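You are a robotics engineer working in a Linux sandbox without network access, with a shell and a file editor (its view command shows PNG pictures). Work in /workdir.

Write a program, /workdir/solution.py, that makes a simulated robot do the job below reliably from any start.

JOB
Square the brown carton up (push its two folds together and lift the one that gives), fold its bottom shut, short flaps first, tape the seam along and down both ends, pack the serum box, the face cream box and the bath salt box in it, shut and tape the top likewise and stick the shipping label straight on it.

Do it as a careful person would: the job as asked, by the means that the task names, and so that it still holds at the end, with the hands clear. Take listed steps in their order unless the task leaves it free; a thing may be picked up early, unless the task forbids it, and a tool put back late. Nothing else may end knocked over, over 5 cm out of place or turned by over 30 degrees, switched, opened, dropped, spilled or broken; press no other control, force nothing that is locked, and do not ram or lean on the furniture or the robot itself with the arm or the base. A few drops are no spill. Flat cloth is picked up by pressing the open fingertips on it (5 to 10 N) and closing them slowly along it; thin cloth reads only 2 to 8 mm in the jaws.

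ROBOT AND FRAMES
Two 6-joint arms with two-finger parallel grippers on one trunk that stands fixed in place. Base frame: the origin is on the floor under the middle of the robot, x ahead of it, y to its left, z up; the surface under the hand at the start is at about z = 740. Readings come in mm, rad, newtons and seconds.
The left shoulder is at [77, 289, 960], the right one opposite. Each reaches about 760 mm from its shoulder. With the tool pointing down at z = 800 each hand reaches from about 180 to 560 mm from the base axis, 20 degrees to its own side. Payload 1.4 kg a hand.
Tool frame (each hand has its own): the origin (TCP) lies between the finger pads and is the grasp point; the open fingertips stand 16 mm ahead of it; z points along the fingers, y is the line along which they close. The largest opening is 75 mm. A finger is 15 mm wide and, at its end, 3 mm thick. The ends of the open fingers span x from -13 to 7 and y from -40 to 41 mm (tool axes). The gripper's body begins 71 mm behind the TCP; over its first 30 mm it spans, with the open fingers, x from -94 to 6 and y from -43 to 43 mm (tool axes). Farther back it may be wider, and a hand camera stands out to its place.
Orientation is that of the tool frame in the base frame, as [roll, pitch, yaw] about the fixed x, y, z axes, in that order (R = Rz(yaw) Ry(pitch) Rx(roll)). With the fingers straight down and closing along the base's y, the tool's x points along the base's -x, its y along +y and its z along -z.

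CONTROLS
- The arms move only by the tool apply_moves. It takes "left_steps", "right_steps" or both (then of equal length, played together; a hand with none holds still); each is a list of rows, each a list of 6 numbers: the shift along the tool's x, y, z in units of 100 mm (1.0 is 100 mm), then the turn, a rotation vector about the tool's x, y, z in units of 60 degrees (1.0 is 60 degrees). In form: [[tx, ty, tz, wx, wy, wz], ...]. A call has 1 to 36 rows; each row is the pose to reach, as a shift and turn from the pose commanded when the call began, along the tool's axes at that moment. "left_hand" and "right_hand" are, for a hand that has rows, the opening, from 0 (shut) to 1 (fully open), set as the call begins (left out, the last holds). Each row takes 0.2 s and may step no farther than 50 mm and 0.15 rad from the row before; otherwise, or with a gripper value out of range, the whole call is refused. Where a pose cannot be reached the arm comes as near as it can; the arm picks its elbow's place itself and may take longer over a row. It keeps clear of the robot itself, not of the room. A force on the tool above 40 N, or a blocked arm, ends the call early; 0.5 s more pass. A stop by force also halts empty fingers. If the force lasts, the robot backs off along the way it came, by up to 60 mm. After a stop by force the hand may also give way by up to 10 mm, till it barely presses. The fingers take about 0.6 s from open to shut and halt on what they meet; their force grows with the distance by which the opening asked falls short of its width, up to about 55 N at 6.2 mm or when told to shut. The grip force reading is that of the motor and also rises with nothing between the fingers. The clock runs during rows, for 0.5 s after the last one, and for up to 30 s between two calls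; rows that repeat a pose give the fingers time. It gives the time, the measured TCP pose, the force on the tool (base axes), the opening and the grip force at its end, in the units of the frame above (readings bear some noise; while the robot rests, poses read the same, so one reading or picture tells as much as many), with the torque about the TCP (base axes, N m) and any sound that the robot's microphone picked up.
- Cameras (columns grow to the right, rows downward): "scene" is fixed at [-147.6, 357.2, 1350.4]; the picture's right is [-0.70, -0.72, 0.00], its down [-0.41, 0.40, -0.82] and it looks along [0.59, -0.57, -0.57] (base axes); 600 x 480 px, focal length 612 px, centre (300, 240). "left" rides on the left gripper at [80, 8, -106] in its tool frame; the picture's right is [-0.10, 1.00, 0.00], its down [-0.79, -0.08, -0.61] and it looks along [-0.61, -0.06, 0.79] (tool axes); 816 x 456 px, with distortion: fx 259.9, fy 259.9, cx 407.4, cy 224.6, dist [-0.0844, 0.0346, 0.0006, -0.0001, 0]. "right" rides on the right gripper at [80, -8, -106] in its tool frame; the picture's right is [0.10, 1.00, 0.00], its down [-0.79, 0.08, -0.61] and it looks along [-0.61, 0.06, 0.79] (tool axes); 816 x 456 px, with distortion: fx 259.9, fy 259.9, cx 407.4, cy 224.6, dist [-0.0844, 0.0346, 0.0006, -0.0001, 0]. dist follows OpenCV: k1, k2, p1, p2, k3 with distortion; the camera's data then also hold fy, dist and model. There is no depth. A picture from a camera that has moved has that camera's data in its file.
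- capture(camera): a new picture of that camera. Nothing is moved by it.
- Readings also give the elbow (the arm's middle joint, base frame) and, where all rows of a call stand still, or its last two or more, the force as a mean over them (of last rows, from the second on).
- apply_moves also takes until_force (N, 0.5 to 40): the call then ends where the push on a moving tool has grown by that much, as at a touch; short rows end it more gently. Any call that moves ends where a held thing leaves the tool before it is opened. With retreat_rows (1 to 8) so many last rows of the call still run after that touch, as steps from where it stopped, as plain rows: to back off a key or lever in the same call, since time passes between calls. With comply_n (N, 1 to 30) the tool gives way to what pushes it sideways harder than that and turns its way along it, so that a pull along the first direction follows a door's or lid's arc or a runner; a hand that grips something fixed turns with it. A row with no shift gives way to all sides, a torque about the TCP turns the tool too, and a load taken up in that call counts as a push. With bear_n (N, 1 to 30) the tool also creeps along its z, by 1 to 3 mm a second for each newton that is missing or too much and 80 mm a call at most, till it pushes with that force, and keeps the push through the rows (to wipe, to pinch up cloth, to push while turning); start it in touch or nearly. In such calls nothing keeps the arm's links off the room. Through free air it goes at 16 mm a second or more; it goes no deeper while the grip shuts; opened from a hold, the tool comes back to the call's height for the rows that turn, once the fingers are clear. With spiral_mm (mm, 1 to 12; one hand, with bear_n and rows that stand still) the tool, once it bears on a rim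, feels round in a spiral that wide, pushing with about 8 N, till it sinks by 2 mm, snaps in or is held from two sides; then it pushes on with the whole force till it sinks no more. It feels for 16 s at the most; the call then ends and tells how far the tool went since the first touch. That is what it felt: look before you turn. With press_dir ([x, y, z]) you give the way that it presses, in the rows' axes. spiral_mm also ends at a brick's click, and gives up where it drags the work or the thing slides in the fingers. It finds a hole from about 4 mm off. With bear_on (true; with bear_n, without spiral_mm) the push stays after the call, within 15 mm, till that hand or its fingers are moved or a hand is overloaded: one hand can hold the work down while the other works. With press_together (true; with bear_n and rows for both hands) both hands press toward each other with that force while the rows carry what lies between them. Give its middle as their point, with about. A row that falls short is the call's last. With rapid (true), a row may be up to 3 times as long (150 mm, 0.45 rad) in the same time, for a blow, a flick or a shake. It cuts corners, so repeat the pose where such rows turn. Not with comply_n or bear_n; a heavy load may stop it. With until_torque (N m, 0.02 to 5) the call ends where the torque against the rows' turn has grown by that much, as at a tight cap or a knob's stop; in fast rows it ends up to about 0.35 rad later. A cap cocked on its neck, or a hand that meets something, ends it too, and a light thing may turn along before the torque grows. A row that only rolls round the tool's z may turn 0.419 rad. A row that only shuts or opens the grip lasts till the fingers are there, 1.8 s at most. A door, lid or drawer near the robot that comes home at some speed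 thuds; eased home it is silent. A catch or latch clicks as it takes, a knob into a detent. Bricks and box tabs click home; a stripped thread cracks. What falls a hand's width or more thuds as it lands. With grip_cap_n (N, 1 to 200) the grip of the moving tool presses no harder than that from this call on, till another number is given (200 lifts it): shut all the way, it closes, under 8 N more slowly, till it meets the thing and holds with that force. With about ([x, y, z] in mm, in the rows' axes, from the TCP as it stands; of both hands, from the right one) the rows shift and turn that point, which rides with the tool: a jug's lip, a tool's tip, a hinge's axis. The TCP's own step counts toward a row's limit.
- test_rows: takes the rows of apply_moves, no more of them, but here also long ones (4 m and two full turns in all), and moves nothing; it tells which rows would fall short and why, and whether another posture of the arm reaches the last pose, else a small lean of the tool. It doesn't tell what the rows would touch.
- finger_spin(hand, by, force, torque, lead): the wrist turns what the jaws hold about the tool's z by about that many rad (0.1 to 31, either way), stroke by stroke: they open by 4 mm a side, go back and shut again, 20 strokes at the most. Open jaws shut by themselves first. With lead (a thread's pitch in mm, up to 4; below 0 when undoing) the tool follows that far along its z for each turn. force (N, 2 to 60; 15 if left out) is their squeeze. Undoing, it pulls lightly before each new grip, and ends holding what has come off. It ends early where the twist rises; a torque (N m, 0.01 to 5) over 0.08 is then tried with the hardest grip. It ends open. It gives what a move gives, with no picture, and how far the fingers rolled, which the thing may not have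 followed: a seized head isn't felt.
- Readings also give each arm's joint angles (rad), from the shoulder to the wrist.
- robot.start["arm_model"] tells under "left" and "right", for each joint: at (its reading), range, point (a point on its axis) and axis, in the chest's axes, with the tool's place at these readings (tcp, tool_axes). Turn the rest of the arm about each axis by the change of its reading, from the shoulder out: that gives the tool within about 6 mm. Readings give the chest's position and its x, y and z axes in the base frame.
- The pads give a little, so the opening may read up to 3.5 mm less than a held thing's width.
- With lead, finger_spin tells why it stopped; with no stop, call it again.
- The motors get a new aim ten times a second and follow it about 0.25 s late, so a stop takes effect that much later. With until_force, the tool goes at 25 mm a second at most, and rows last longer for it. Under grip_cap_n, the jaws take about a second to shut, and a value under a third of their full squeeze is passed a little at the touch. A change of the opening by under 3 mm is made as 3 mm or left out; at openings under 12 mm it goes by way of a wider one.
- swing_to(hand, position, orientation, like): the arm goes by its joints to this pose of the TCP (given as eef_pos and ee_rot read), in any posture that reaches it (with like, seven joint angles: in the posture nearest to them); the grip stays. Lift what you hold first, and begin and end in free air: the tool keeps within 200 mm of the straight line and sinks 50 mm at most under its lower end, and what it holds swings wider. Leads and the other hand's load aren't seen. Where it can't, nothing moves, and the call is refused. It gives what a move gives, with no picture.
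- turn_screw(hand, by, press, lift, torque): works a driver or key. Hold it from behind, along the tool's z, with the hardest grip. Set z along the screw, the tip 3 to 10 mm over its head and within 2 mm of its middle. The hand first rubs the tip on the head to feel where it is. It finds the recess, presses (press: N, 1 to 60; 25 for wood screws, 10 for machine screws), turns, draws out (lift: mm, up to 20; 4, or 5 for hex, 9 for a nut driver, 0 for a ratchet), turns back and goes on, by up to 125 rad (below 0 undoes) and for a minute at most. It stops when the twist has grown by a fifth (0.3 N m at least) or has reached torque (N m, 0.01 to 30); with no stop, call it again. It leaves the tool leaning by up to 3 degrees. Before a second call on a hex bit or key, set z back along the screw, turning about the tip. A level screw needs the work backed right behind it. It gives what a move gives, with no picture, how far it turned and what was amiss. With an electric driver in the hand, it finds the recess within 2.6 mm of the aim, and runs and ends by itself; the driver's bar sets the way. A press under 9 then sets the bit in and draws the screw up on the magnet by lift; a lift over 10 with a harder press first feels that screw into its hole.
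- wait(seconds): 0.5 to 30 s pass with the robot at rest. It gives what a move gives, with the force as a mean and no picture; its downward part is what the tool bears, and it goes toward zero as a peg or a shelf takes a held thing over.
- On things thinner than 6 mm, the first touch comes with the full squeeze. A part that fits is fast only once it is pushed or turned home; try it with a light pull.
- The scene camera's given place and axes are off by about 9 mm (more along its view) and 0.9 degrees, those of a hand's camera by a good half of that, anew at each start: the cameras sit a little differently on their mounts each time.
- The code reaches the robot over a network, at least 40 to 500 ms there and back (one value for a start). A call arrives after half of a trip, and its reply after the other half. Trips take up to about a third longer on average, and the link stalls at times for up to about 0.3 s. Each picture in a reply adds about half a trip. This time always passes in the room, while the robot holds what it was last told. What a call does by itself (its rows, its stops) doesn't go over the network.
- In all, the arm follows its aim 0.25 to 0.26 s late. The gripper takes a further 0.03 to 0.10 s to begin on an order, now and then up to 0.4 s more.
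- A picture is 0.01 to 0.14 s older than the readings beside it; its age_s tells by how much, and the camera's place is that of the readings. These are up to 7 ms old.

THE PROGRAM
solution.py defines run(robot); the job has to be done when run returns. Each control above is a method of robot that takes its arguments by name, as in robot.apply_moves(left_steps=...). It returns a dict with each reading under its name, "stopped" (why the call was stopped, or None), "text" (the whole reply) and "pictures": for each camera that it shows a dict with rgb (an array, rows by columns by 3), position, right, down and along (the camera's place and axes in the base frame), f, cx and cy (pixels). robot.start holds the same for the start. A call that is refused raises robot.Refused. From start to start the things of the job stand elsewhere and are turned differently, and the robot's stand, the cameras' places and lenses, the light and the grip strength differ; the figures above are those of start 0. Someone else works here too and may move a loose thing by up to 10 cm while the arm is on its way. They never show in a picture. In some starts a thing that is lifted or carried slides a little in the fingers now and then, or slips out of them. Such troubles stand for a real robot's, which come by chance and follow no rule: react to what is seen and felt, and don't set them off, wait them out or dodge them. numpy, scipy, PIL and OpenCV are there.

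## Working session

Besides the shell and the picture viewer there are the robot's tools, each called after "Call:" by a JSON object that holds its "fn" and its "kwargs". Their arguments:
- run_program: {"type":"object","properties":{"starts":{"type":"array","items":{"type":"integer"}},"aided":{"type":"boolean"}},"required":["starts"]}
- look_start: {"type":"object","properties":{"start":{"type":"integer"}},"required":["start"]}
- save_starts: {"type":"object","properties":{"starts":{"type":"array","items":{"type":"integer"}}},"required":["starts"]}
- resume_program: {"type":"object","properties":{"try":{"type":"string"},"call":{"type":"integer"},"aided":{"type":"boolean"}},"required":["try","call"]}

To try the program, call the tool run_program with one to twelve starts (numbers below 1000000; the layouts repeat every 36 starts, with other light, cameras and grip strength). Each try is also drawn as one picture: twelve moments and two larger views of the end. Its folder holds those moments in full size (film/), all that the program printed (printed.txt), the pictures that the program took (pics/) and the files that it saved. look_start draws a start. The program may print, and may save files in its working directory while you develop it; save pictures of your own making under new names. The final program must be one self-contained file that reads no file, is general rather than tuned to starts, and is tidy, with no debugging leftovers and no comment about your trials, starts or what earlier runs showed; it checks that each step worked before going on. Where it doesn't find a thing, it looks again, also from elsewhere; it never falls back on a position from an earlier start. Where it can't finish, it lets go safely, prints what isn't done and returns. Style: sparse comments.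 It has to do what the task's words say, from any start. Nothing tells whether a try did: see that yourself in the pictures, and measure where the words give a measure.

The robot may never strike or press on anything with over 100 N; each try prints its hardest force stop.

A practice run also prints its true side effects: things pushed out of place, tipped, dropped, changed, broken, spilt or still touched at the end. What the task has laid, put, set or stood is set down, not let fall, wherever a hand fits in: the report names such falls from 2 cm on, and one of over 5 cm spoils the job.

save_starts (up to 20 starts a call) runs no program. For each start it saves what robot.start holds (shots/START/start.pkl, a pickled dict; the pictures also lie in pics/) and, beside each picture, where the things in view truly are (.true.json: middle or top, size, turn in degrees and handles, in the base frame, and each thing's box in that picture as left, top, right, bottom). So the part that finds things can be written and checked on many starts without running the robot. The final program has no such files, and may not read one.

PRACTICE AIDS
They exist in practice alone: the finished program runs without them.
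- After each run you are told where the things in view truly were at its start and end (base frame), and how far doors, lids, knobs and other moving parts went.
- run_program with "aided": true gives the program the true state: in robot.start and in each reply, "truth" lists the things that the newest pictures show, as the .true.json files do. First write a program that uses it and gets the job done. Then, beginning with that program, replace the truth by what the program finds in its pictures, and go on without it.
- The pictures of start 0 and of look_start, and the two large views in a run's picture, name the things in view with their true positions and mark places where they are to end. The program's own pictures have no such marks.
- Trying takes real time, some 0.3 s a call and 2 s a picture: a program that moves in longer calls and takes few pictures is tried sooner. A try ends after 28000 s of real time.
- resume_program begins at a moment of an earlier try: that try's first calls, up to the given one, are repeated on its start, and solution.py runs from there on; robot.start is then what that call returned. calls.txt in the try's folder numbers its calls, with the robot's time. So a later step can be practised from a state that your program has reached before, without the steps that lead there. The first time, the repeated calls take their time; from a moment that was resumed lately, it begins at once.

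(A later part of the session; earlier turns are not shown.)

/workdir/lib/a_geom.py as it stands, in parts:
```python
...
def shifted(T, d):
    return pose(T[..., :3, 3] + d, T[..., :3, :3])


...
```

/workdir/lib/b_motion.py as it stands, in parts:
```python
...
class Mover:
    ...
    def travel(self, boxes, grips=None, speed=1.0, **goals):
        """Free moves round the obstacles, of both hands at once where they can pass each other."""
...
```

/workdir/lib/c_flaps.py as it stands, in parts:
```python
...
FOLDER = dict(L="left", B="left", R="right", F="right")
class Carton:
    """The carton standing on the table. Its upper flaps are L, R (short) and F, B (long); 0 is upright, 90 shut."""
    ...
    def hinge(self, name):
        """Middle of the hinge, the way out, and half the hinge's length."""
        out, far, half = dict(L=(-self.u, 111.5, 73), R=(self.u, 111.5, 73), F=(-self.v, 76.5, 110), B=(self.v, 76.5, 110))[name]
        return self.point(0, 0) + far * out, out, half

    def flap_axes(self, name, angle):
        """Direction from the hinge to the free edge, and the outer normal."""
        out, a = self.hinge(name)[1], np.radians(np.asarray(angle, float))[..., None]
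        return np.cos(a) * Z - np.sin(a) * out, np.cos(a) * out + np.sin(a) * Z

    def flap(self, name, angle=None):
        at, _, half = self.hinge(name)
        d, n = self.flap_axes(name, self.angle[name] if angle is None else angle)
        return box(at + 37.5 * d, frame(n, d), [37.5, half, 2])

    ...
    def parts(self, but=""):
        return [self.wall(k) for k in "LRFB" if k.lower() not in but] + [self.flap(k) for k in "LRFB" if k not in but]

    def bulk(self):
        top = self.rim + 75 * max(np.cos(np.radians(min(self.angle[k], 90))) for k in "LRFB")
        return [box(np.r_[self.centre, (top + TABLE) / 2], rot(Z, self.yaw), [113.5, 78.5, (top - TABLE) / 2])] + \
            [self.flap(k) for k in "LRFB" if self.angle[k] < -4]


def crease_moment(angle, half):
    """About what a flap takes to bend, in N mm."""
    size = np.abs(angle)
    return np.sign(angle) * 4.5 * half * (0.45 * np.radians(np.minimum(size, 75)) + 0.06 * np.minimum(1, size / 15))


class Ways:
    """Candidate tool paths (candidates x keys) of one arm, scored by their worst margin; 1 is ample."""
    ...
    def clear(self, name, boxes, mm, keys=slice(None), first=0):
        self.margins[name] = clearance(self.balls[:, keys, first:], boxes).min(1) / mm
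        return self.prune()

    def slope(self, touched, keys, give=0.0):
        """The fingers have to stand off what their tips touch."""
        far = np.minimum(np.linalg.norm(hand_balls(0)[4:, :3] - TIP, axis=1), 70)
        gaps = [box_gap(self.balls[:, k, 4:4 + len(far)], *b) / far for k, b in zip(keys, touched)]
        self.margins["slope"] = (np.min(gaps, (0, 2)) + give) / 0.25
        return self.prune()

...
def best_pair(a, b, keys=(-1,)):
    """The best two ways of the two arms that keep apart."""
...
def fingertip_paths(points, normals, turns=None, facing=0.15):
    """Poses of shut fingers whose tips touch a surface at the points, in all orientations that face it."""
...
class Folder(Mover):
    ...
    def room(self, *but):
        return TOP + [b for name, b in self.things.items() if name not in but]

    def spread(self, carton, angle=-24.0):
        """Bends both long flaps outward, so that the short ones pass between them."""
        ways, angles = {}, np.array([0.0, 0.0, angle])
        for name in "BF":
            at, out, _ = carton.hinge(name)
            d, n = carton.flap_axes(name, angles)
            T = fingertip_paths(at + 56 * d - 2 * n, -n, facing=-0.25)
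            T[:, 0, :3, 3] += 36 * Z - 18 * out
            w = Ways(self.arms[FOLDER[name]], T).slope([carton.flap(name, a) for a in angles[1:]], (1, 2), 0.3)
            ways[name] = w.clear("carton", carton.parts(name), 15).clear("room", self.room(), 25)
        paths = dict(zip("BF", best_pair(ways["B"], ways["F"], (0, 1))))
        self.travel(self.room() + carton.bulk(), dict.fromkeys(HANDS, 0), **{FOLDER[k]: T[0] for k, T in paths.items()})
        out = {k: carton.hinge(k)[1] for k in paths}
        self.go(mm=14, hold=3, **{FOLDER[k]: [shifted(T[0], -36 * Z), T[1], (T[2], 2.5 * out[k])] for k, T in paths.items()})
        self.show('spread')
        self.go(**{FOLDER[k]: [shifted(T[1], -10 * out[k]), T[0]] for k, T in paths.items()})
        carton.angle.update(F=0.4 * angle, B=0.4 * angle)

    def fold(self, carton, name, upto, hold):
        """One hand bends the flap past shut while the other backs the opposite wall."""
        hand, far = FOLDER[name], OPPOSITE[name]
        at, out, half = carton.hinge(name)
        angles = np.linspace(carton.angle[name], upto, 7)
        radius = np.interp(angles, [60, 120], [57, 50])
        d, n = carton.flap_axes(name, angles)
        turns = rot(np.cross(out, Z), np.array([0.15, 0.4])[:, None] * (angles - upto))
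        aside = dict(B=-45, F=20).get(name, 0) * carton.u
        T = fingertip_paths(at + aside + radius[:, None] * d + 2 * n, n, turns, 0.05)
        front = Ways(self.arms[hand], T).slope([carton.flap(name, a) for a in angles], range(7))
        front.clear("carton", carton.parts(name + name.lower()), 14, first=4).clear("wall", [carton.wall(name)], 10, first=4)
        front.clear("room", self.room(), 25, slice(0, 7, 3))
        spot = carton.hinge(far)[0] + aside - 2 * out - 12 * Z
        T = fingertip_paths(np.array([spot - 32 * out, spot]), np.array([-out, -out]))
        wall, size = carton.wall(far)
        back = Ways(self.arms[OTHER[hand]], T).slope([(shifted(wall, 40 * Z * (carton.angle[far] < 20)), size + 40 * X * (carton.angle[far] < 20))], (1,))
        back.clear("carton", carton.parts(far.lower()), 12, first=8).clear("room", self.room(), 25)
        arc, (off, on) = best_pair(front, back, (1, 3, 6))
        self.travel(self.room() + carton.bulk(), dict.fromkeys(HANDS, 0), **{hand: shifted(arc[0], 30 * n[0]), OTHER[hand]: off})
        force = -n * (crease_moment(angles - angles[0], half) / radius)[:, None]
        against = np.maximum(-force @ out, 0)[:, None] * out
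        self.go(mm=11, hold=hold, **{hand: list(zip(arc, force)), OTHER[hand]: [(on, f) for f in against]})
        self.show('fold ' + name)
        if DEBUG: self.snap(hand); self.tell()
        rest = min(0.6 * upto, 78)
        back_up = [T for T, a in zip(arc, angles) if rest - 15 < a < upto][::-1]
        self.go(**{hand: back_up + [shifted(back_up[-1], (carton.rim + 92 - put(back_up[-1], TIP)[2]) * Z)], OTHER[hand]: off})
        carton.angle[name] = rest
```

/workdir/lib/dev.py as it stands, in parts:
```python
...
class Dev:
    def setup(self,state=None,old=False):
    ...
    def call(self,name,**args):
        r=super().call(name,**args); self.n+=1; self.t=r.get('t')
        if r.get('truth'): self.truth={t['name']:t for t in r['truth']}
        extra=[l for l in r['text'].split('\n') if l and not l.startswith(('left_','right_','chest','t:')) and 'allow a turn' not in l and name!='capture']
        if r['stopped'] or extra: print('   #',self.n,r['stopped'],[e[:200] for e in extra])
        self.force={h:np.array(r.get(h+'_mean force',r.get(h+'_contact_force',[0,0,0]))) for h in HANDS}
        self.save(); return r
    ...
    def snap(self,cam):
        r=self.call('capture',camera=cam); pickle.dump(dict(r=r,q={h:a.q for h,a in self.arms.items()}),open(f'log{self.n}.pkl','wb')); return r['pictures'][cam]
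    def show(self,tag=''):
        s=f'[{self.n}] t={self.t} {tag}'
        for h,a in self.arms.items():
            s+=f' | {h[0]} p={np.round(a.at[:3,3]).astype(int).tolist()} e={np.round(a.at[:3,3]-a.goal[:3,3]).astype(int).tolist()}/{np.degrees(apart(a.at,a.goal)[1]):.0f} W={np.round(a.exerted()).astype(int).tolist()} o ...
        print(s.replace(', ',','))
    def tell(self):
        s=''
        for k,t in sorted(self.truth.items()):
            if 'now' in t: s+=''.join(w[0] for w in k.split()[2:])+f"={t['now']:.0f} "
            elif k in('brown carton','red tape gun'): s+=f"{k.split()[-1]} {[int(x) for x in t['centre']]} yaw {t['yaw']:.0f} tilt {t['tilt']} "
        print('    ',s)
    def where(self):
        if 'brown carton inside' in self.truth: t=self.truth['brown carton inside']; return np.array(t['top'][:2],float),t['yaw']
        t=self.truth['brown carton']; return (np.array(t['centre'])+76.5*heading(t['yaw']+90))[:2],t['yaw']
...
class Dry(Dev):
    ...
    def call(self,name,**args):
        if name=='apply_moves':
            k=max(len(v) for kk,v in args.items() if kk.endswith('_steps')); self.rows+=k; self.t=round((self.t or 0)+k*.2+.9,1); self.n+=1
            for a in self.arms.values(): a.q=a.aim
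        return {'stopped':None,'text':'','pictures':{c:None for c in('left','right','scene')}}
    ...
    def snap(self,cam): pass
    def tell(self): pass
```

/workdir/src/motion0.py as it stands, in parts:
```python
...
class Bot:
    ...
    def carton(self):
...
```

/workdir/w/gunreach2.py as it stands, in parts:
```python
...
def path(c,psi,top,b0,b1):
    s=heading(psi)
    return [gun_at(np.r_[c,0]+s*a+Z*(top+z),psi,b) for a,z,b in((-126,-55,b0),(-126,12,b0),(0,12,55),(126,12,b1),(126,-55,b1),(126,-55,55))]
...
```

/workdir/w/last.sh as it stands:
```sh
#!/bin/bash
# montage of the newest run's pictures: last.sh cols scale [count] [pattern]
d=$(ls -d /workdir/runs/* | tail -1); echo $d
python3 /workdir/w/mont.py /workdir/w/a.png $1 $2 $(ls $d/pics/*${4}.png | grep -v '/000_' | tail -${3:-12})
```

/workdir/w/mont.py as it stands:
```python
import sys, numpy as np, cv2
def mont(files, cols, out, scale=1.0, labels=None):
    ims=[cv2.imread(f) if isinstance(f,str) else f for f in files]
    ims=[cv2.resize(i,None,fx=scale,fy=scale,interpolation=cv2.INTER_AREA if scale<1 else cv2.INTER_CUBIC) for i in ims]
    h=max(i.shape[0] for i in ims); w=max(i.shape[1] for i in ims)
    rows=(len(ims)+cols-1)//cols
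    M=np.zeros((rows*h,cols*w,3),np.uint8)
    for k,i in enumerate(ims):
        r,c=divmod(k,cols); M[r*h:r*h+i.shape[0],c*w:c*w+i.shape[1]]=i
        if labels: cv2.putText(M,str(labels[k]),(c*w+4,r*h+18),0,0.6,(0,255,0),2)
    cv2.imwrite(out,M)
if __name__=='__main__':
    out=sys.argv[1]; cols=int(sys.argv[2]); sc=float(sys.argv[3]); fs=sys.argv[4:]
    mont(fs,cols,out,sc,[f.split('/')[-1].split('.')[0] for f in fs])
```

Call:
{"fn": "resume_program", "kwargs": {"try": "035_start19", "call": 74, "aided": true}}

```text
start 19: the program ran to its end; ended at 193 s after 24 calls; force stops 0; side effects: carton back bottom is still touched; carton front bottom is still touched; picture: runs/042_start19/film.png
truly, at the start (base frame, mm): brown carton middle [385.0, -148.0, 742.0], turned -75.0 degrees; serum box middle [257.0, 189.0, 759.0], turned 96.0 degrees; brown carton inside top [342.0, -159.0, 818.0], turned -75.0 degrees; face cream box middle [382.0, 232.0, 760.0], turned -85.0 degrees; bath salt box middle [360.0, 64.0, 756.0], turned 33.0 degrees; shipping label middle [539.0, 130.0, 815.0], turned -88.0 degrees; brown carton left bottom flap middle [294.0, -136.0, 748.0], turned to 0.0 degrees (shut 90.0, open 0.0); brown carton front bottom flap middle [299.0, -171.0, 742.0], turned to 0.0 degrees (shut 90.0, open 0.0); brown carton left wall middle [375.0, -114.0, 748.0], turned to 2.0 degrees (shut 90.0, open 0.0); brown carton left top flap middle [457.0, -91.0, 748.0], turned to 0.0 degrees (shut 90.0, open 0.0); brown carton back bottom flap middle [339.0, -316.0, 751.0], turned to 0.0 degrees (shut 90.0, open 0.0); brown carton front top flap middle [470.0, -124.0, 742.0], turned to 0.0 degrees (shut 90.0, open 0.0); brown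 carton back wall middle [424.0, -292.0, 751.0], turned to 178.0 degrees (shut 90.0, open 0.0); brown carton right bottom flap middle [352.0, -348.0, 744.0], turned to -0.0 degrees (shut 90.0, open 0.0); brown carton back top flap middle [510.0, -269.0, 751.0], turned to 0.0 degrees (shut 90.0, open 0.0); red tape gun middle [435.0, -466.0, 769.0], turned 4.0 degrees
truly, at the end (base frame, mm): brown carton middle [346.0, -112.0, 861.0], turned -72.0 degrees; serum box middle [257.0, 189.0, 759.0], turned 96.0 degrees; brown carton inside top [401.0, -94.0, 927.0], turned -72.0 degrees; face cream box middle [382.0, 232.0, 760.0], turned -85.0 degrees; bath salt box middle [360.0, 64.0, 756.0], turned 33.0 degrees; brown carton front bottom flap middle [319.0, -121.0, 945.0], turned to 1.3 degrees (shut 90.0, open 0.0); brown carton back bottom flap middle [455.0, -74.0, 994.0], turned to 2.3 degrees (shut 90.0, open 0.0); brown carton left bottom flap middle [357.0, 1.0, 965.0], turned to 14.0 degrees (shut 90.0, open 0.0); brown carton back wall middle [483.0, -64.0, 910.0], turned to 88.8 degrees (shut 90.0, open 0.0); brown carton left wall middle [380.0, 18.0, 885.0], turned to 91.2 degrees (shut 90.0, open 0.0); brown carton right bottom flap middle [419.0, -167.0, 942.0], turned to 69.0 degrees (shut 90.0, open 0.0); brown carton front top flap middle [372.0, -104.0, 776.0], turned to -0.7 degrees (shut 90.0, open 0.0); brown carton right wall middle [449.0, -195.0, 885.0], turned to 91.2 degrees (shut 90.0, open 0.0); brown carton left top flap middle [406.0, 26.0, 805.0], turned to 1.3 degrees (shut 90.0, open 0.0); brown carton back top flap middle [507.0, -56.0, 825.0], turned to 4.4 degrees (shut 90.0, open 0.0); brown carton right top flap middle [474.0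, -186.0, 805.0], turned to 0.5 degrees (shut 90.0, open 0.0)
truly, parts that move: brown carton left bottom flap turns from 90 (shut) to 0 (open) degrees: 0 at the start, 0 to 30.6 on the way, 14 at the end; brown carton front bottom flap turns from 90 (shut) to 0 (open) degrees: 0 at the start, -19.1 to 2.3 on the way, 1.3 at the end; brown carton left wall turns from 90 (shut) to 0 (open) degrees: 2 at the start, 2 to 91.2 on the way, 91.2 at the end; brown carton left top flap turns from 90 (shut) to 0 (open) degrees: 0 at the start, 0 to 1.3 on the way, 1.3 at the end; brown carton back bottom flap turns from 90 (shut) to 0 (open) degrees: 0 at the start, -20.6 to 2.9 on the way, 2.3 at the end; brown carton front top flap turns from 90 (shut) to 0 (open) degrees: 0 at the start, -9.4 to 1.8 on the way, -0.7 at the end; brown carton back wall turns from 90 (shut) to 0 (open) degrees: 178 at the start, 88.8 to 178 on the way, 88.8 at the end; brown carton right bottom flap turns from 90 (shut) to 0 (open) degrees: -0 at the start, -0 to 122.6 on the way, 69 at the end
{'reach': 3.5, 'trunk': 8.0, 'slope': 1.8, 'carton': 1.4, 'room': 3.9}, {'reach': 1.3, 'trunk': 5.2, 'slope': 1.4, 'carton': 1.8, 'room': 8.0}]
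[76] t=138.9 spread | l p=[489,-94,986] e=[-10,-6,5]/2 W=[3,1,-1] o=0.0 | r p=[337,-169,994] e=[9,4,9]/3 W=[-3,-2,-2] o=0.0
     carton [352, -169, 866] yaw -64 tilt 90 bbf=-3 btf=2 bw=92 fbf=-3 ftf=-0 lbf=-0 ltf=1 lw=88 rbf=-0 rw=88 
   pair gap 99.0 [{'reach': 0.9, 'trunk': 8.0, 'slope': 1.6, 'carton': 1.7, 'wall': 3.7, 'room': 6.1}, {'reach': 1.9, 'trunk': 8.0, 'slope': 1.3, 'carton': 1.6, 'room': 2.7}]
[80] t=151.9 fold R | l p=[376,-19,913] e=[1,0,1]/0 W=[0,0,0] o=0.0 | r p=[447,-201,906] e=[0,-5,-2]/1 W=[1,-1,-3] o=0.0
     carton [348, -167, 867] yaw -65 tilt 90 bbf=-3 btf=1 bw=92 fbf=-3 lbf=-0 ltf=1 lw=88 rbf=123 rtf=-0 rw=88 
     carton [347, -166, 866] yaw -65 tilt 90 bbf=-3 btf=1 bw=92 fbf=-3 ftf=-0 lbf=-0 ltf=1 lw=88 rbf=70 rw=88 
   pair gap 71.0 [{'reach': 2.7, 'trunk': 5.8, 'slope': 1.9, 'carton': 1.6, 'wall': 2.5, 'room': 6.1}, {'reach': 2.6, 'trunk': 8.0, 'slope': 1.8, 'carton': 1.9, 'room': 5.9}]
[85] t=165.8 fold L | l p=[372,-41,924] e=[-12,30,15]/6 W=[3,-3,-11] o=0.0 | r p=[473,-260,920] e=[9,-15,1]/4 W=[-2,3,0] o=0.0
     carton [350, -186, 866] yaw -61 tilt 90 bbf=-3 btf=1 bw=94 fbf=-3 ftf=-0 lbf=31 ltf=1 lw=86 rbf=69 rtf=-0 rw=86 
     carton [359, -204, 866] yaw -59 tilt 90 bbf=-3 btf=1 bw=94 fbf=-4 ftf=-0 lbf=14 ltf=1 lw=86 rbf=69 rtf=-0 rw=86 
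   pair gap 79.0 [{'reach': 2.9, 'trunk': 2.7, 'slope': 1.4, 'carton': 1.4, 'wall': 3.7, 'room': 6.4}, {'reach': 1.5, 'trunk': 8.0, 'slope': 1.4, 'carton': 1.5, 'room': 1.2}]
[90] t=178.3 fold F | l p=[536,-108,899] e=[29,16,-7]/7 W=[-5,-2,1] o=0.0 | r p=[395,-225,975] e=[-13,-33,58]/9 W=[10,-2,-32] o=0.0
     carton [366, -123, 867] yaw -65 tilt 91 bbf=-8 bw=95 fbf=2 ftf=-9 lbf=14 ltf=1 lw=85 rbf=69 rtf=-0 rw=85 
     carton [345, -117, 866] yaw -68 tilt 90 bbf=-4 btf=7 bw=94 fbf=-3 ftf=-0 lbf=14 ltf=1 lw=86 rbf=69 rtf=0 rw=86 
   pair gap 30.0 [{'reach': 1.9, 'trunk': 8.0, 'slope': 0.7, 'carton': 0.1, 'wall': 2.9, 'room': 4.3}, {'reach': 2.8, 'trunk': 2.9, 'slope': 2.3, 'carton': 2.7, 'room': 6.4}]
[95] t=189.7 fold B | l p=[486,-14,976] e=[63,12,61]/17 W=[0,-7,-15] o=0.0 | r p=[314,-78,919] e=[-2,4,1]/2 W=[1,0,-1] o=0.0
     carton [339, -113, 866] yaw -74 tilt 90 bbf=3 btf=6 bw=92 fbf=2 ftf=1 lbf=14 ltf=1 lw=88 rbf=69 rtf=0 rw=88 
     carton [346, -112, 861] yaw -72 tilt 71 bbf=2 btf=4 bw=89 fbf=1 ftf=-1 lbf=14 ltf=1 lw=91 rbf=69 rtf=0 rw=91
```

```bash
cd /workdir; bash w/last.sh 3 0.6; d=$(ls -d runs/* | tail -1); head -12 $d/printed.txt | cut -c1-260
```

```text
/workdir/runs/042_start19
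   pair gap 58.0 [{'reach': 3.5, 'trunk': 8.0, 'slope': 1.8, 'carton': 1.4, 'room': 3.9}, {'reach': 1.3, 'trunk': 5.2, 'slope': 1.4, 'carton': 1.8, 'room': 8.0}]
[76] t=138.9 spread | l p=[489,-94,986] e=[-10,-6,5]/2 W=[3,1,-1] o=0.0 | r p=[337,-169,994] e=[9,4,9]/3 W=[-3,-2,-2] o=0.0
     carton [352, -169, 866] yaw -64 tilt 90 bbf=-3 btf=2 bw=92 fbf=-3 ftf=-0 lbf=-0 ltf=1 lw=88 rbf=-0 rw=88 
   pair gap 99.0 [{'reach': 0.9, 'trunk': 8.0, 'slope': 1.6, 'carton': 1.7, 'wall': 3.7, 'room': 6.1}, {'reach': 1.9, 'trunk': 8.0, 'slope': 1.3, 'carton': 1.6, 'room': 2.7}]
[80] t=151.9 fold R | l p=[376,-19,913] e=[1,0,1]/0 W=[0,0,0] o=0.0 | r p=[447,-201,906] e=[0,-5,-2]/1 W=[1,-1,-3] o=0.0
     carton [348, -167, 867] yaw -65 tilt 90 bbf=-3 btf=1 bw=92 fbf=-3 lbf=-0 ltf=1 lw=88 rbf=123 rtf=-0 rw=88 
     carton [347, -166, 866] yaw -65 tilt 90 bbf=-3 btf=1 bw=92 fbf=-3 ftf=-0 lbf=-0 ltf=1 lw=88 rbf=70 rw=88 
   pair gap 71.0 [{'reach': 2.7, 'trunk': 5.8, 'slope': 1.9, 'carton': 1.6, 'wall': 2.5, 'room': 6.1}, {'reach': 2.6, 'trunk': 8.0, 'slope': 1.8, 'carton': 1.9, 'room': 5.9}]
[85] t=165.8 fold L | l p=[372,-41,924] e=[-12,30,15]/6 W=[3,-3,-11] o=0.0 | r p=[473,-260,920] e=[9,-15,1]/4 W=[-2,3,0] o=0.0
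     carton [350, -186, 866] yaw -61 tilt 90 bbf=-3 btf=1 bw=94 fbf=-3 ftf=-0 lbf=31 ltf=1 lw=86 rbf=69 rtf=-0 rw=86 
     carton [359, -204, 866] yaw -59 tilt 90 bbf=-3 btf=1 bw=94 fbf=-4 ftf=-0 lbf=14 ltf=1 lw=86 rbf=69 rtf=-0 rw=86 
   pair gap 79.0 [{'reach': 2.9, 'trunk': 2.7, 'slope': 1.4, 'carton': 1.4, 'wall': 3.7, 'room': 6.4}, {'reach': 1.5, 'trunk': 8.0, 'slope': 1.4, 'carton': 1.5, 'room': 1.2}]
```

View /workdir/w/a.png

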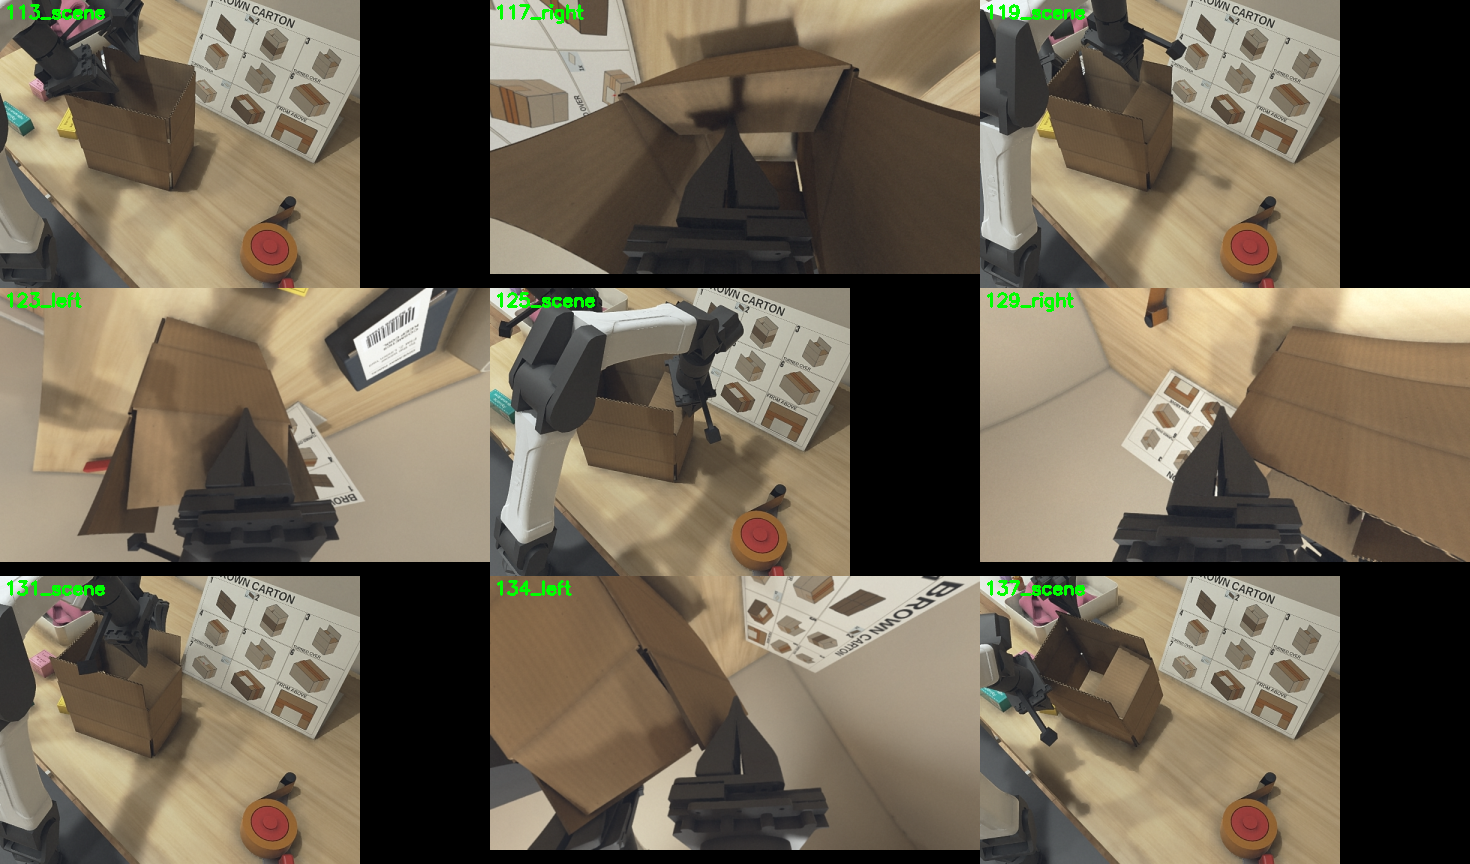

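```bash
cd /workdir; cat runs/042_start19/calls.txt | tail -24 | cut -c1-100 | head -14; cat > solution.py <<'E'
import sys; sys.path.insert(0,'/workdir/lib')
from dev import *
from c_flaps import *
class B(Dev,Folder):
    def go(self,**k):
        if k.get('mm')!=11: return super().go(**k)
        for i in range(5):
            super().go(mm=11,hold=1,left=k['left'][i],right=k['right'][i]); self.show(f"step {i} {k['left'][i][1].round(1)}"); self.snap('left' if i%2 else 'scene'); self.tell()
        raise SystemExit
def run(robot):
    b=B(robot).setup('042_start19/state83')
    c=Carton(*b.where(),916); c.angle.update(R=70,F=-3,B=-3)
    b.fold(c,'L',124,5)
E
```

```text
75 136.0 s apply_moves
76 138.9 s apply_moves
77 140.7 s apply_moves
78 141.0 s capture
79 144.8 s apply_moves
80 151.9 s apply_moves
81 152.2 s capture
82 154.2 s apply_moves
83 154.5 s capture
84 159.2 s apply_moves
85 165.8 s apply_moves
86 166.2 s capture
87 168.4 s apply_moves
88 168.8 s capture
```

Call:
{"fn": "resume_program", "kwargs": {"try": "042_start19", "call": 83, "aided": true}}

```text
start 19: the program ran to its end; ended at 170 s after 11 calls; force stops 0; side effects: carton right is still touched; carton left is still touched; carton left bottom is still touched; picture: runs/043_start19/film.png
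truly, at the start (base frame, mm): brown carton middle [385.0, -148.0, 742.0], turned -75.0 degrees; serum box middle [257.0, 189.0, 759.0], turned 96.0 degrees; brown carton inside top [342.0, -159.0, 818.0], turned -75.0 degrees; face cream box middle [382.0, 232.0, 760.0], turned -85.0 degrees; bath salt box middle [360.0, 64.0, 756.0], turned 33.0 degrees; shipping label middle [539.0, 130.0, 815.0], turned -88.0 degrees; brown carton left bottom flap middle [294.0, -136.0, 748.0], turned to 0.0 degrees (shut 90.0, open 0.0); brown carton front bottom flap middle [299.0, -171.0, 742.0], turned to 0.0 degrees (shut 90.0, open 0.0); brown carton left wall middle [375.0, -114.0, 748.0], turned to 2.0 degrees (shut 90.0, open 0.0); brown carton left top flap middle [457.0, -91.0, 748.0], turned to 0.0 degrees (shut 90.0, open 0.0); brown carton back bottom flap middle [339.0, -316.0, 751.0], turned to 0.0 degrees (shut 90.0, open 0.0); brown carton front top flap middle [470.0, -124.0, 742.0], turned to 0.0 degrees (shut 90.0, open 0.0); brown carton back wall middle [424.0, -292.0, 751.0], turned to 178.0 degrees (shut 90.0, open 0.0); brown carton right bottom flap middle [352.0, -348.0, 744.0], turned to -0.0 degrees (shut 90.0, open 0.0); brown carton back top flap middle [510.0, -269.0, 751.0], turned to 0.0 degrees (shut 90.0, open 0.0); red tape gun middle [435.0, -466.0, 769.0], turned 4.0 degrees
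truly, at the end (base frame, mm): brown carton middle [352.0, -194.0, 866.0], turned -59.0 degrees; serum box middle [257.0, 189.0, 759.0], turned 96.0 degrees; brown carton inside top [418.0, -154.0, 911.0], turned -59.0 degrees; shipping label middle [539.0, 130.0, 815.0], turned -88.0 degrees; brown carton left bottom flap middle [366.0, -69.0, 951.0], turned to 11.7 degrees (shut 90.0, open 0.0); brown carton right bottom flap middle [461.0, -222.0, 927.0], turned to 69.4 degrees (shut 90.0, open 0.0); brown carton right wall middle [478.0, -253.0, 866.0], turned to 86.4 degrees (shut 90.0, open 0.0); brown carton left wall middle [362.0, -62.0, 866.0], turned to 86.4 degrees (shut 90.0, open 0.0); brown carton right top flap middle [478.0, -253.0, 782.0], turned to -0.0 degrees (shut 90.0, open 0.0); brown carton left top flap middle [363.0, -63.0, 782.0], turned to 1.3 degrees (shut 90.0, open 0.0); brown carton back bottom flap middle [490.0, -121.0, 955.0], turned to -2.8 degrees (shut 90.0, open 0.0); brown carton front bottom flap middle [350.0, -195.0, 955.0], turned to -3.4 degrees (shut 90.0, open 0.0); brown carton back wall middle [488.0, -122.0, 866.0], turned to 93.6 degrees (shut 90.0, open 0.0); brown carton back top flap middle [487.0, -122.0, 778.0], turned to 1.4 degrees (shut 90.0, open 0.0); brown carton front top flap middle [352.0, -194.0, 778.0], turned to -0.3 degrees (shut 90.0, open 0.0); carton leaflet middle [768.0, -244.0, 873.0], turned -82.0 degrees
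truly, parts that move: brown carton left bottom flap turns from 90 (shut) to 0 (open) degrees: 0 at the start, 0 to 13.7 on the way, 11.7 at the end; brown carton front bottom flap turns from 90 (shut) to 0 (open) degrees: 0 at the start, -19.1 to 1.2 on the way, -3.4 at the end; brown carton left wall turns from 90 (shut) to 0 (open) degrees: 2 at the start, 2 to 89.9 on the way, 86.4 at the end; brown carton left top flap turns from 90 (shut) to 0 (open) degrees: 0 at the start, 0 to 1.3 on the way, 1.3 at the end; brown carton back bottom flap turns from 90 (shut) to 0 (open) degrees: 0 at the start, -20.6 to 2.1 on the way, -2.8 at the end; brown carton front top flap turns from 90 (shut) to 0 (open) degrees: 0 at the start, -0.5 to 1.8 on the way, -0.3 at the end; brown carton back wall turns from 90 (shut) to 0 (open) degrees: 178 at the start, 90.1 to 178 on the way, 93.6 at the end; brown carton right bottom flap turns from 90 (shut) to 0 (open) degrees: -0 at the start, -0 to 122.6 on the way, 69.4 at the end
   pair gap 106.0 [{'reach': 2.7, 'trunk': 4.4, 'slope': 1.9, 'carton': 2.1, 'wall': 2.5, 'room': 5.3}, {'reach': 2.3, 'trunk': 8.0, 'slope': 2.1, 'carton': 1.8, 'room': 5.9}]
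[85] t=161.6 step 0 [ 0. -0. -0.] | l p=[361,-15,977] e=[-1,0,-1]/0 W=[0,0,0] o=0.0 | r p=[465,-248,916] e=[0,0,-1]/0 W=[0,0,1] o=0.0
     carton [346, -163, 866] yaw -65 tilt 90 bbf=-3 bw=92 fbf=-3 ftf=-0 lbf=-0 ltf=1 lw=88 rbf=69 rtf=-0 rw=88 
[87] t=163.7 step 1 [ 0.5 -1.1 -0.5] | l p=[369,-32,970] e=[-2,3,-8]/1 W=[0,-1,1] o=0.0 | r p=[468,-250,916] e=[3,-3,-1]/1 W=[-1,2,1] o=0.0
     carton [344, -174, 867] yaw -60 tilt 90 bbf=-3 btf=1 bw=94 fbf=-3 ftf=-0 lbf=11 ltf=1 lw=86 rbf=69 rtf=-0 rw=86 
[89] t=165.7 step 2 [ 0.7 -1.5 -1.5] | l p=[371,-40,955] e=[-8,12,-16]/5 W=[3,-5,-2] o=0.0 | r p=[472,-258,916] e=[7,-10,-1]/3 W=[-2,4,0] o=0.0
     carton [348, -184, 866] yaw -60 tilt 90 bbf=-3 btf=1 bw=94 fbf=-3 ftf=-0 lbf=14 ltf=1 lw=86 rbf=69 rtf=-0 rw=86 
[91] t=167.6 step 3 [ 0.6 -1.3 -2.8] | l p=[365,-38,925] e=[-20,27,-33]/9 W=[3,-5,-1] o=0.0 | r p=[474,-259,916] e=[9,-11,-2]/4 W=[-3,4,1] o=0.0
     carton [350, -189, 866] yaw -59 tilt 90 bbf=-3 btf=2 bw=94 fbf=-3 ftf=-0 lbf=4 ltf=1 lw=86 rbf=69 rtf=-0 rw=86 
[93] t=169.6 step 4 [ 0.2 -0.5 -3.9] | l p=[370,-43,922] e=[-18,28,-19]/8 W=[3,-5,-5] o=0.0 | r p=[477,-265,916] e=[12,-17,-2]/5 W=[-2,4,1] o=0.0
     carton [352, -194, 866] yaw -59 tilt 90 bbf=-3 btf=1 bw=94 fbf=-3 ftf=-0 lbf=12 ltf=1 lw=86 rbf=69 rtf=-0 rw=86
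```

```bash
cd /workdir; bash w/last.sh 3 0.6
```

```text
/workdir/runs/043_start19
```

View /workdir/w/a.png

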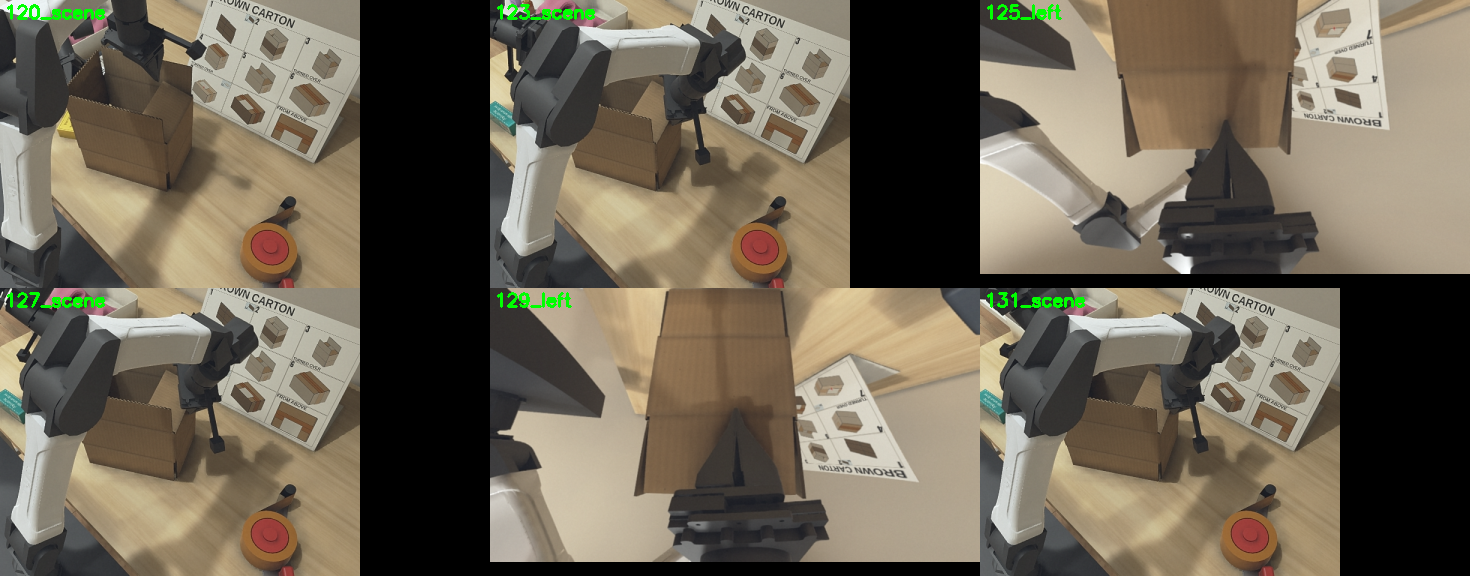

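```bash
cd /workdir; python3 - <<'E'
s=open('/workdir/lib/c_flaps.py').read()
s=s.replace("""    size = np.abs(angle)
    return np.sign(angle) * 4.5 * half * (0.45 * np.radians(np.minimum(size, 75)) + 0.06 * np.minimum(1, size / 15))""","""    return half * np.interp(angle, [0, 16, 50, 120], [0, 2.1, 3.0, 3.4])""")
s=s.replace("radius = np.interp(angles, [60, 120], [57, 50])","radius = np.interp(angles, [0, 30, 60, 120], [60, 65, 60, 50])")
s=s.replace("""        front.clear("carton", carton.parts(name + name.lower())""","""        front.bonus -= 0.6 * np.maximum(-front.T[:, 1, :3, 2] @ out - 0.45, 0)
        front.clear("carton", carton.parts(name + name.lower())""")
s=s.replace("def spread(self, carton, angle=-24.0):","def spread(self, carton, angle=-28.0):").replace("(T[2], 2.5 * out[k])","(T[2], 4.5 * out[k])").replace("F=0.4 * angle, B=0.4 * angle","F=0.3 * angle, B=0.3 * angle")
open('/workdir/lib/c_flaps.py','w').write(s)
E
cat > solution.py <<'E'
import sys; sys.path.insert(0,'/workdir/lib')
from dev import *
from c_flaps import *
class B(Dev,Folder): pass
def run(robot):
    b=B(robot).setup('042_start19/state83')
    c=Carton(*b.where(),916); c.angle.update(R=70,F=-3,B=-3)
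    for k,up,hold in (('L',124,12),('F',112,8),('B',112,8)):
        b.fold(c,k,up,hold); b.snap('scene'); b.tell(); c.centre,c.yaw=b.where()
        nm=dict(L='left',F='front',B='back')[k]
        if b.truth.get(f'brown carton {nm} bottom flap',{'now':50})['now']<35: return
E
```

```text
(no output)
```

Call:
{"fn": "resume_program", "kwargs": {"try": "042_start19", "call": 83, "aided": true}}

```text
start 19: the program ran to its end; ended at 183 s after 10 calls; force stops 1, the hardest at 41 N; side effects: none; picture: runs/044_start19/film.png
truly, at the start (base frame, mm): brown carton middle [385.0, -148.0, 742.0], turned -75.0 degrees; serum box middle [257.0, 189.0, 759.0], turned 96.0 degrees; brown carton inside top [342.0, -159.0, 818.0], turned -75.0 degrees; face cream box middle [382.0, 232.0, 760.0], turned -85.0 degrees; bath salt box middle [360.0, 64.0, 756.0], turned 33.0 degrees; shipping label middle [539.0, 130.0, 815.0], turned -88.0 degrees; brown carton left bottom flap middle [294.0, -136.0, 748.0], turned to 0.0 degrees (shut 90.0, open 0.0); brown carton front bottom flap middle [299.0, -171.0, 742.0], turned to 0.0 degrees (shut 90.0, open 0.0); brown carton left wall middle [375.0, -114.0, 748.0], turned to 2.0 degrees (shut 90.0, open 0.0); brown carton left top flap middle [457.0, -91.0, 748.0], turned to 0.0 degrees (shut 90.0, open 0.0); brown carton back bottom flap middle [339.0, -316.0, 751.0], turned to 0.0 degrees (shut 90.0, open 0.0); brown carton front top flap middle [470.0, -124.0, 742.0], turned to 0.0 degrees (shut 90.0, open 0.0); brown carton back wall middle [424.0, -292.0, 751.0], turned to 178.0 degrees (shut 90.0, open 0.0); brown carton right bottom flap middle [352.0, -348.0, 744.0], turned to -0.0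 degrees (shut 90.0, open 0.0); brown carton back top flap middle [510.0, -269.0, 751.0], turned to 0.0 degrees (shut 90.0, open 0.0); red tape gun middle [435.0, -466.0, 769.0], turned 4.0 degrees
truly, at the end (base frame, mm): brown carton middle [370.0, -150.0, 866.0], turned -64.0 degrees; serum box middle [257.0, 189.0, 759.0], turned 96.0 degrees; face cream box middle [382.0, 232.0, 760.0], turned -85.0 degrees; bath salt box middle [360.0, 64.0, 756.0], turned 33.0 degrees; shipping label middle [539.0, 130.0, 815.0], turned -88.0 degrees; brown carton back bottom flap middle [512.0, -86.0, 955.0], turned to -2.7 degrees (shut 90.0, open 0.0); brown carton back wall middle [510.0, -87.0, 866.0], turned to 91.5 degrees (shut 90.0, open 0.0); brown carton front bottom flap middle [371.0, -150.0, 955.0], turned to 1.4 degrees (shut 90.0, open 0.0); brown carton left bottom flap middle [406.0, -51.0, 926.0], turned to 70.0 degrees (shut 90.0, open 0.0); brown carton right bottom flap middle [474.0, -187.0, 927.0], turned to 69.2 degrees (shut 90.0, open 0.0); brown carton back top flap middle [506.0, -89.0, 778.0], turned to 5.9 degrees (shut 90.0, open 0.0); brown carton left wall middle [392.0, -18.0, 866.0], turned to 88.5 degrees (shut 90.0, open 0.0); brown carton right wall middle [489.0, -220.0, 866.0], turned to 88.5 degrees (shut 90.0, open 0.0); brown carton left top flap middle [392.0, -19.0, 781.0], turned to 1.1 degrees (shut 90.0, open 0.0); brown carton right top flap middle [488.0, -220.0, 781.0], turned to 0.3 degrees (shut 90.0, open 0.0); brown carton front top flap middle [370.0, -151.0, 778.0], turned to -0.1 degrees (shut 90.0, open 0.0)
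truly, parts that move: brown carton left bottom flap turns from 90 (shut) to 0 (open) degrees: 0 at the start, 0 to 123.9 on the way, 70 at the end; brown carton front bottom flap turns from 90 (shut) to 0 (open) degrees: 0 at the start, -4.7 to 5.2 on the way, 1.4 at the end; brown carton left wall turns from 90 (shut) to 0 (open) degrees: 2 at the start, 2 to 89.8 on the way, 88.5 at the end; brown carton left top flap turns from 90 (shut) to 0 (open) degrees: 0 at the start, 0 to 1.3 on the way, 1.1 at the end; brown carton back bottom flap turns from 90 (shut) to 0 (open) degrees: 0 at the start, -2.8 to 0 on the way, -2.7 at the end; brown carton front top flap turns from 90 (shut) to 0 (open) degrees: 0 at the start, -2.2 to 0 on the way, -0.1 at the end; brown carton back wall turns from 90 (shut) to 0 (open) degrees: 178 at the start, 90.2 to 178 on the way, 91.5 at the end; brown carton right bottom flap turns from 90 (shut) to 0 (open) degrees: -0 at the start, -0 to 69.5 on the way, 69.2 at the end
   pair gap 106.0 [{'reach': 2.8, 'trunk': 6.9, 'slope': 1.9, 'carton': 2.1, 'wall': 2.5, 'room': 6.1}, {'reach': 2.3, 'trunk': 8.0, 'slope': 2.1, 'carton': 1.8, 'room': 5.9}]
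[85] t=166.4 fold L | l p=[380,-57,903] e=[-6,11,-6]/3 W=[-1,1,-4] o=0.0 | r p=[465,-248,917] e=[0,-1,0]/1 W=[0,0,0] o=0.0
     carton [331, -152, 882] yaw -61 tilt 90 bbf=-3 btf=1 bw=92 fbf=-5 ftf=-0 lbf=124 ltf=1 lw=88 rbf=69 rtf=-0 rw=88 
     carton [341, -172, 866] yaw -61 tilt 90 bbf=-3 btf=1 bw=93 fbf=-5 ftf=-0 lbf=70 ltf=1 lw=87 rbf=69 rtf=-0 rw=87 
   pair gap 68.0 [{'reach': 2.7, 'trunk': 2.6, 'slope': 1.8, 'carton': 1.6, 'wall': 3.7, 'room': 6.4}, {'reach': 1.0, 'trunk': 8.0, 'slope': 1.1, 'carton': 1.1, 'room': 2.3}]
   # 90 stopped in row 20 (right hand): the force on the tool passed its limit at 41 N (the readings are from after the stop); the commanded pose is now the measured one ['stops so far: 1, the hardest at 41 N', 'stopped in row 20 (right hand): the force on the tool passed its limit at 41 N (the readings are from after the stop); the commanded pose is now the measured one']
[90] t=179.5 fold F | l p=[515,-84,905] e=[0,0,0]/0 W=[0,0,0] o=0.0 | r p=[366,-184,991] e=[0,0,0]/0 W=[0,0,0] o=0.0
     carton [370, -163, 866] yaw -62 tilt 90 bbf=-3 btf=7 bw=90 fbf=5 lbf=70 ltf=1 lw=90 rbf=69 rtf=0 rw=90 
   # 92 None ['stops so far: 1, the hardest at 41 N']
     carton [370, -150, 866] yaw -64 tilt 90 bbf=-3 btf=6 bw=92 fbf=1 ftf=-0 lbf=70 ltf=1 lw=88 rbf=69 rtf=0 rw=88
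```

```bash
cd /workdir; bash w/last.sh 3 0.6
```

```text
/workdir/runs/044_start19
```

View /workdir/w/a.png

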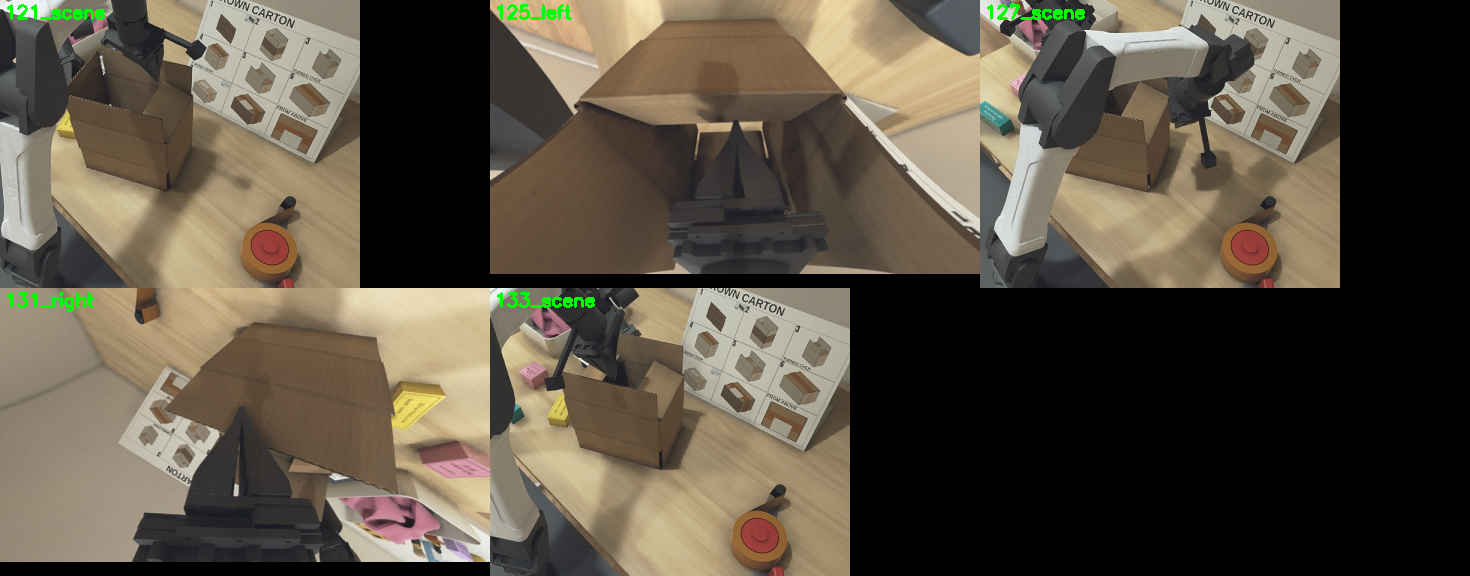

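```bash
cd /workdir
cat >> lib/c_flaps.py <<'E'

    def press_both(self, carton, names, upto, seconds):
        """Holds two opposite flaps bent in together, till their creases have set."""
        ways, arcs = {}, {}
        for name in names:
            at, out, half = carton.hinge(name)
            angles = np.array([carton.angle[name] - 15, 90.0, 108.0, upto])
            d, n = carton.flap_axes(name, angles)
            T = fingertip_paths(at + np.array([58, 54, 50, 46])[:, None] * d + 2 * n, n)
            w = Ways(self.arms[FOLDER[name]], T).slope([carton.flap(name, a) for a in angles], range(4))
            ways[name] = w.clear("carton", carton.parts(names), 14, first=4)
            arcs[name] = -n * (crease_moment(angles, half) / 52 * [0, 0.6, 0.8, 0.9])[:, None]
        paths = dict(zip(names, best_pair(*ways.values(), (0, 3))))
        above = {FOLDER[k]: shifted(T[0], (carton.rim + 92 - put(T[0], TIP)[2]) * Z) for k, T in paths.items()}
        self.travel(self.room() + carton.bulk(), dict.fromkeys(HANDS, 0), **above)
        self.go(**{FOLDER[k]: T[0] for k, T in paths.items()})
        for s in seconds:
            self.go(mm=12, **{FOLDER[k]: list(zip(T, arcs[k])) for k, T in paths.items()})
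            self.call("wait", seconds=s); self.show('held'); self.snap('left'); self.tell()
            self.go(mm=20, **{FOLDER[k]: list(T[::-1]) for k, T in paths.items()}); self.snap('left'); self.tell()
        self.go(**above)
E
cat > solution.py <<'E'
import sys; sys.path.insert(0,'/workdir/lib')
from dev import *
from c_flaps import *
class B(Dev,Folder): pass
def run(robot):
    b=B(robot).setup('044_start19/state88')
    c=Carton(*b.where(),916); c.angle.update(R=70,L=70,F=-3,B=-3)
    b.press_both(c,'LR',124,(3,8,20)); b.call('wait',seconds=5); b.snap('scene'); b.tell()
E
```

```text
(no output)
```

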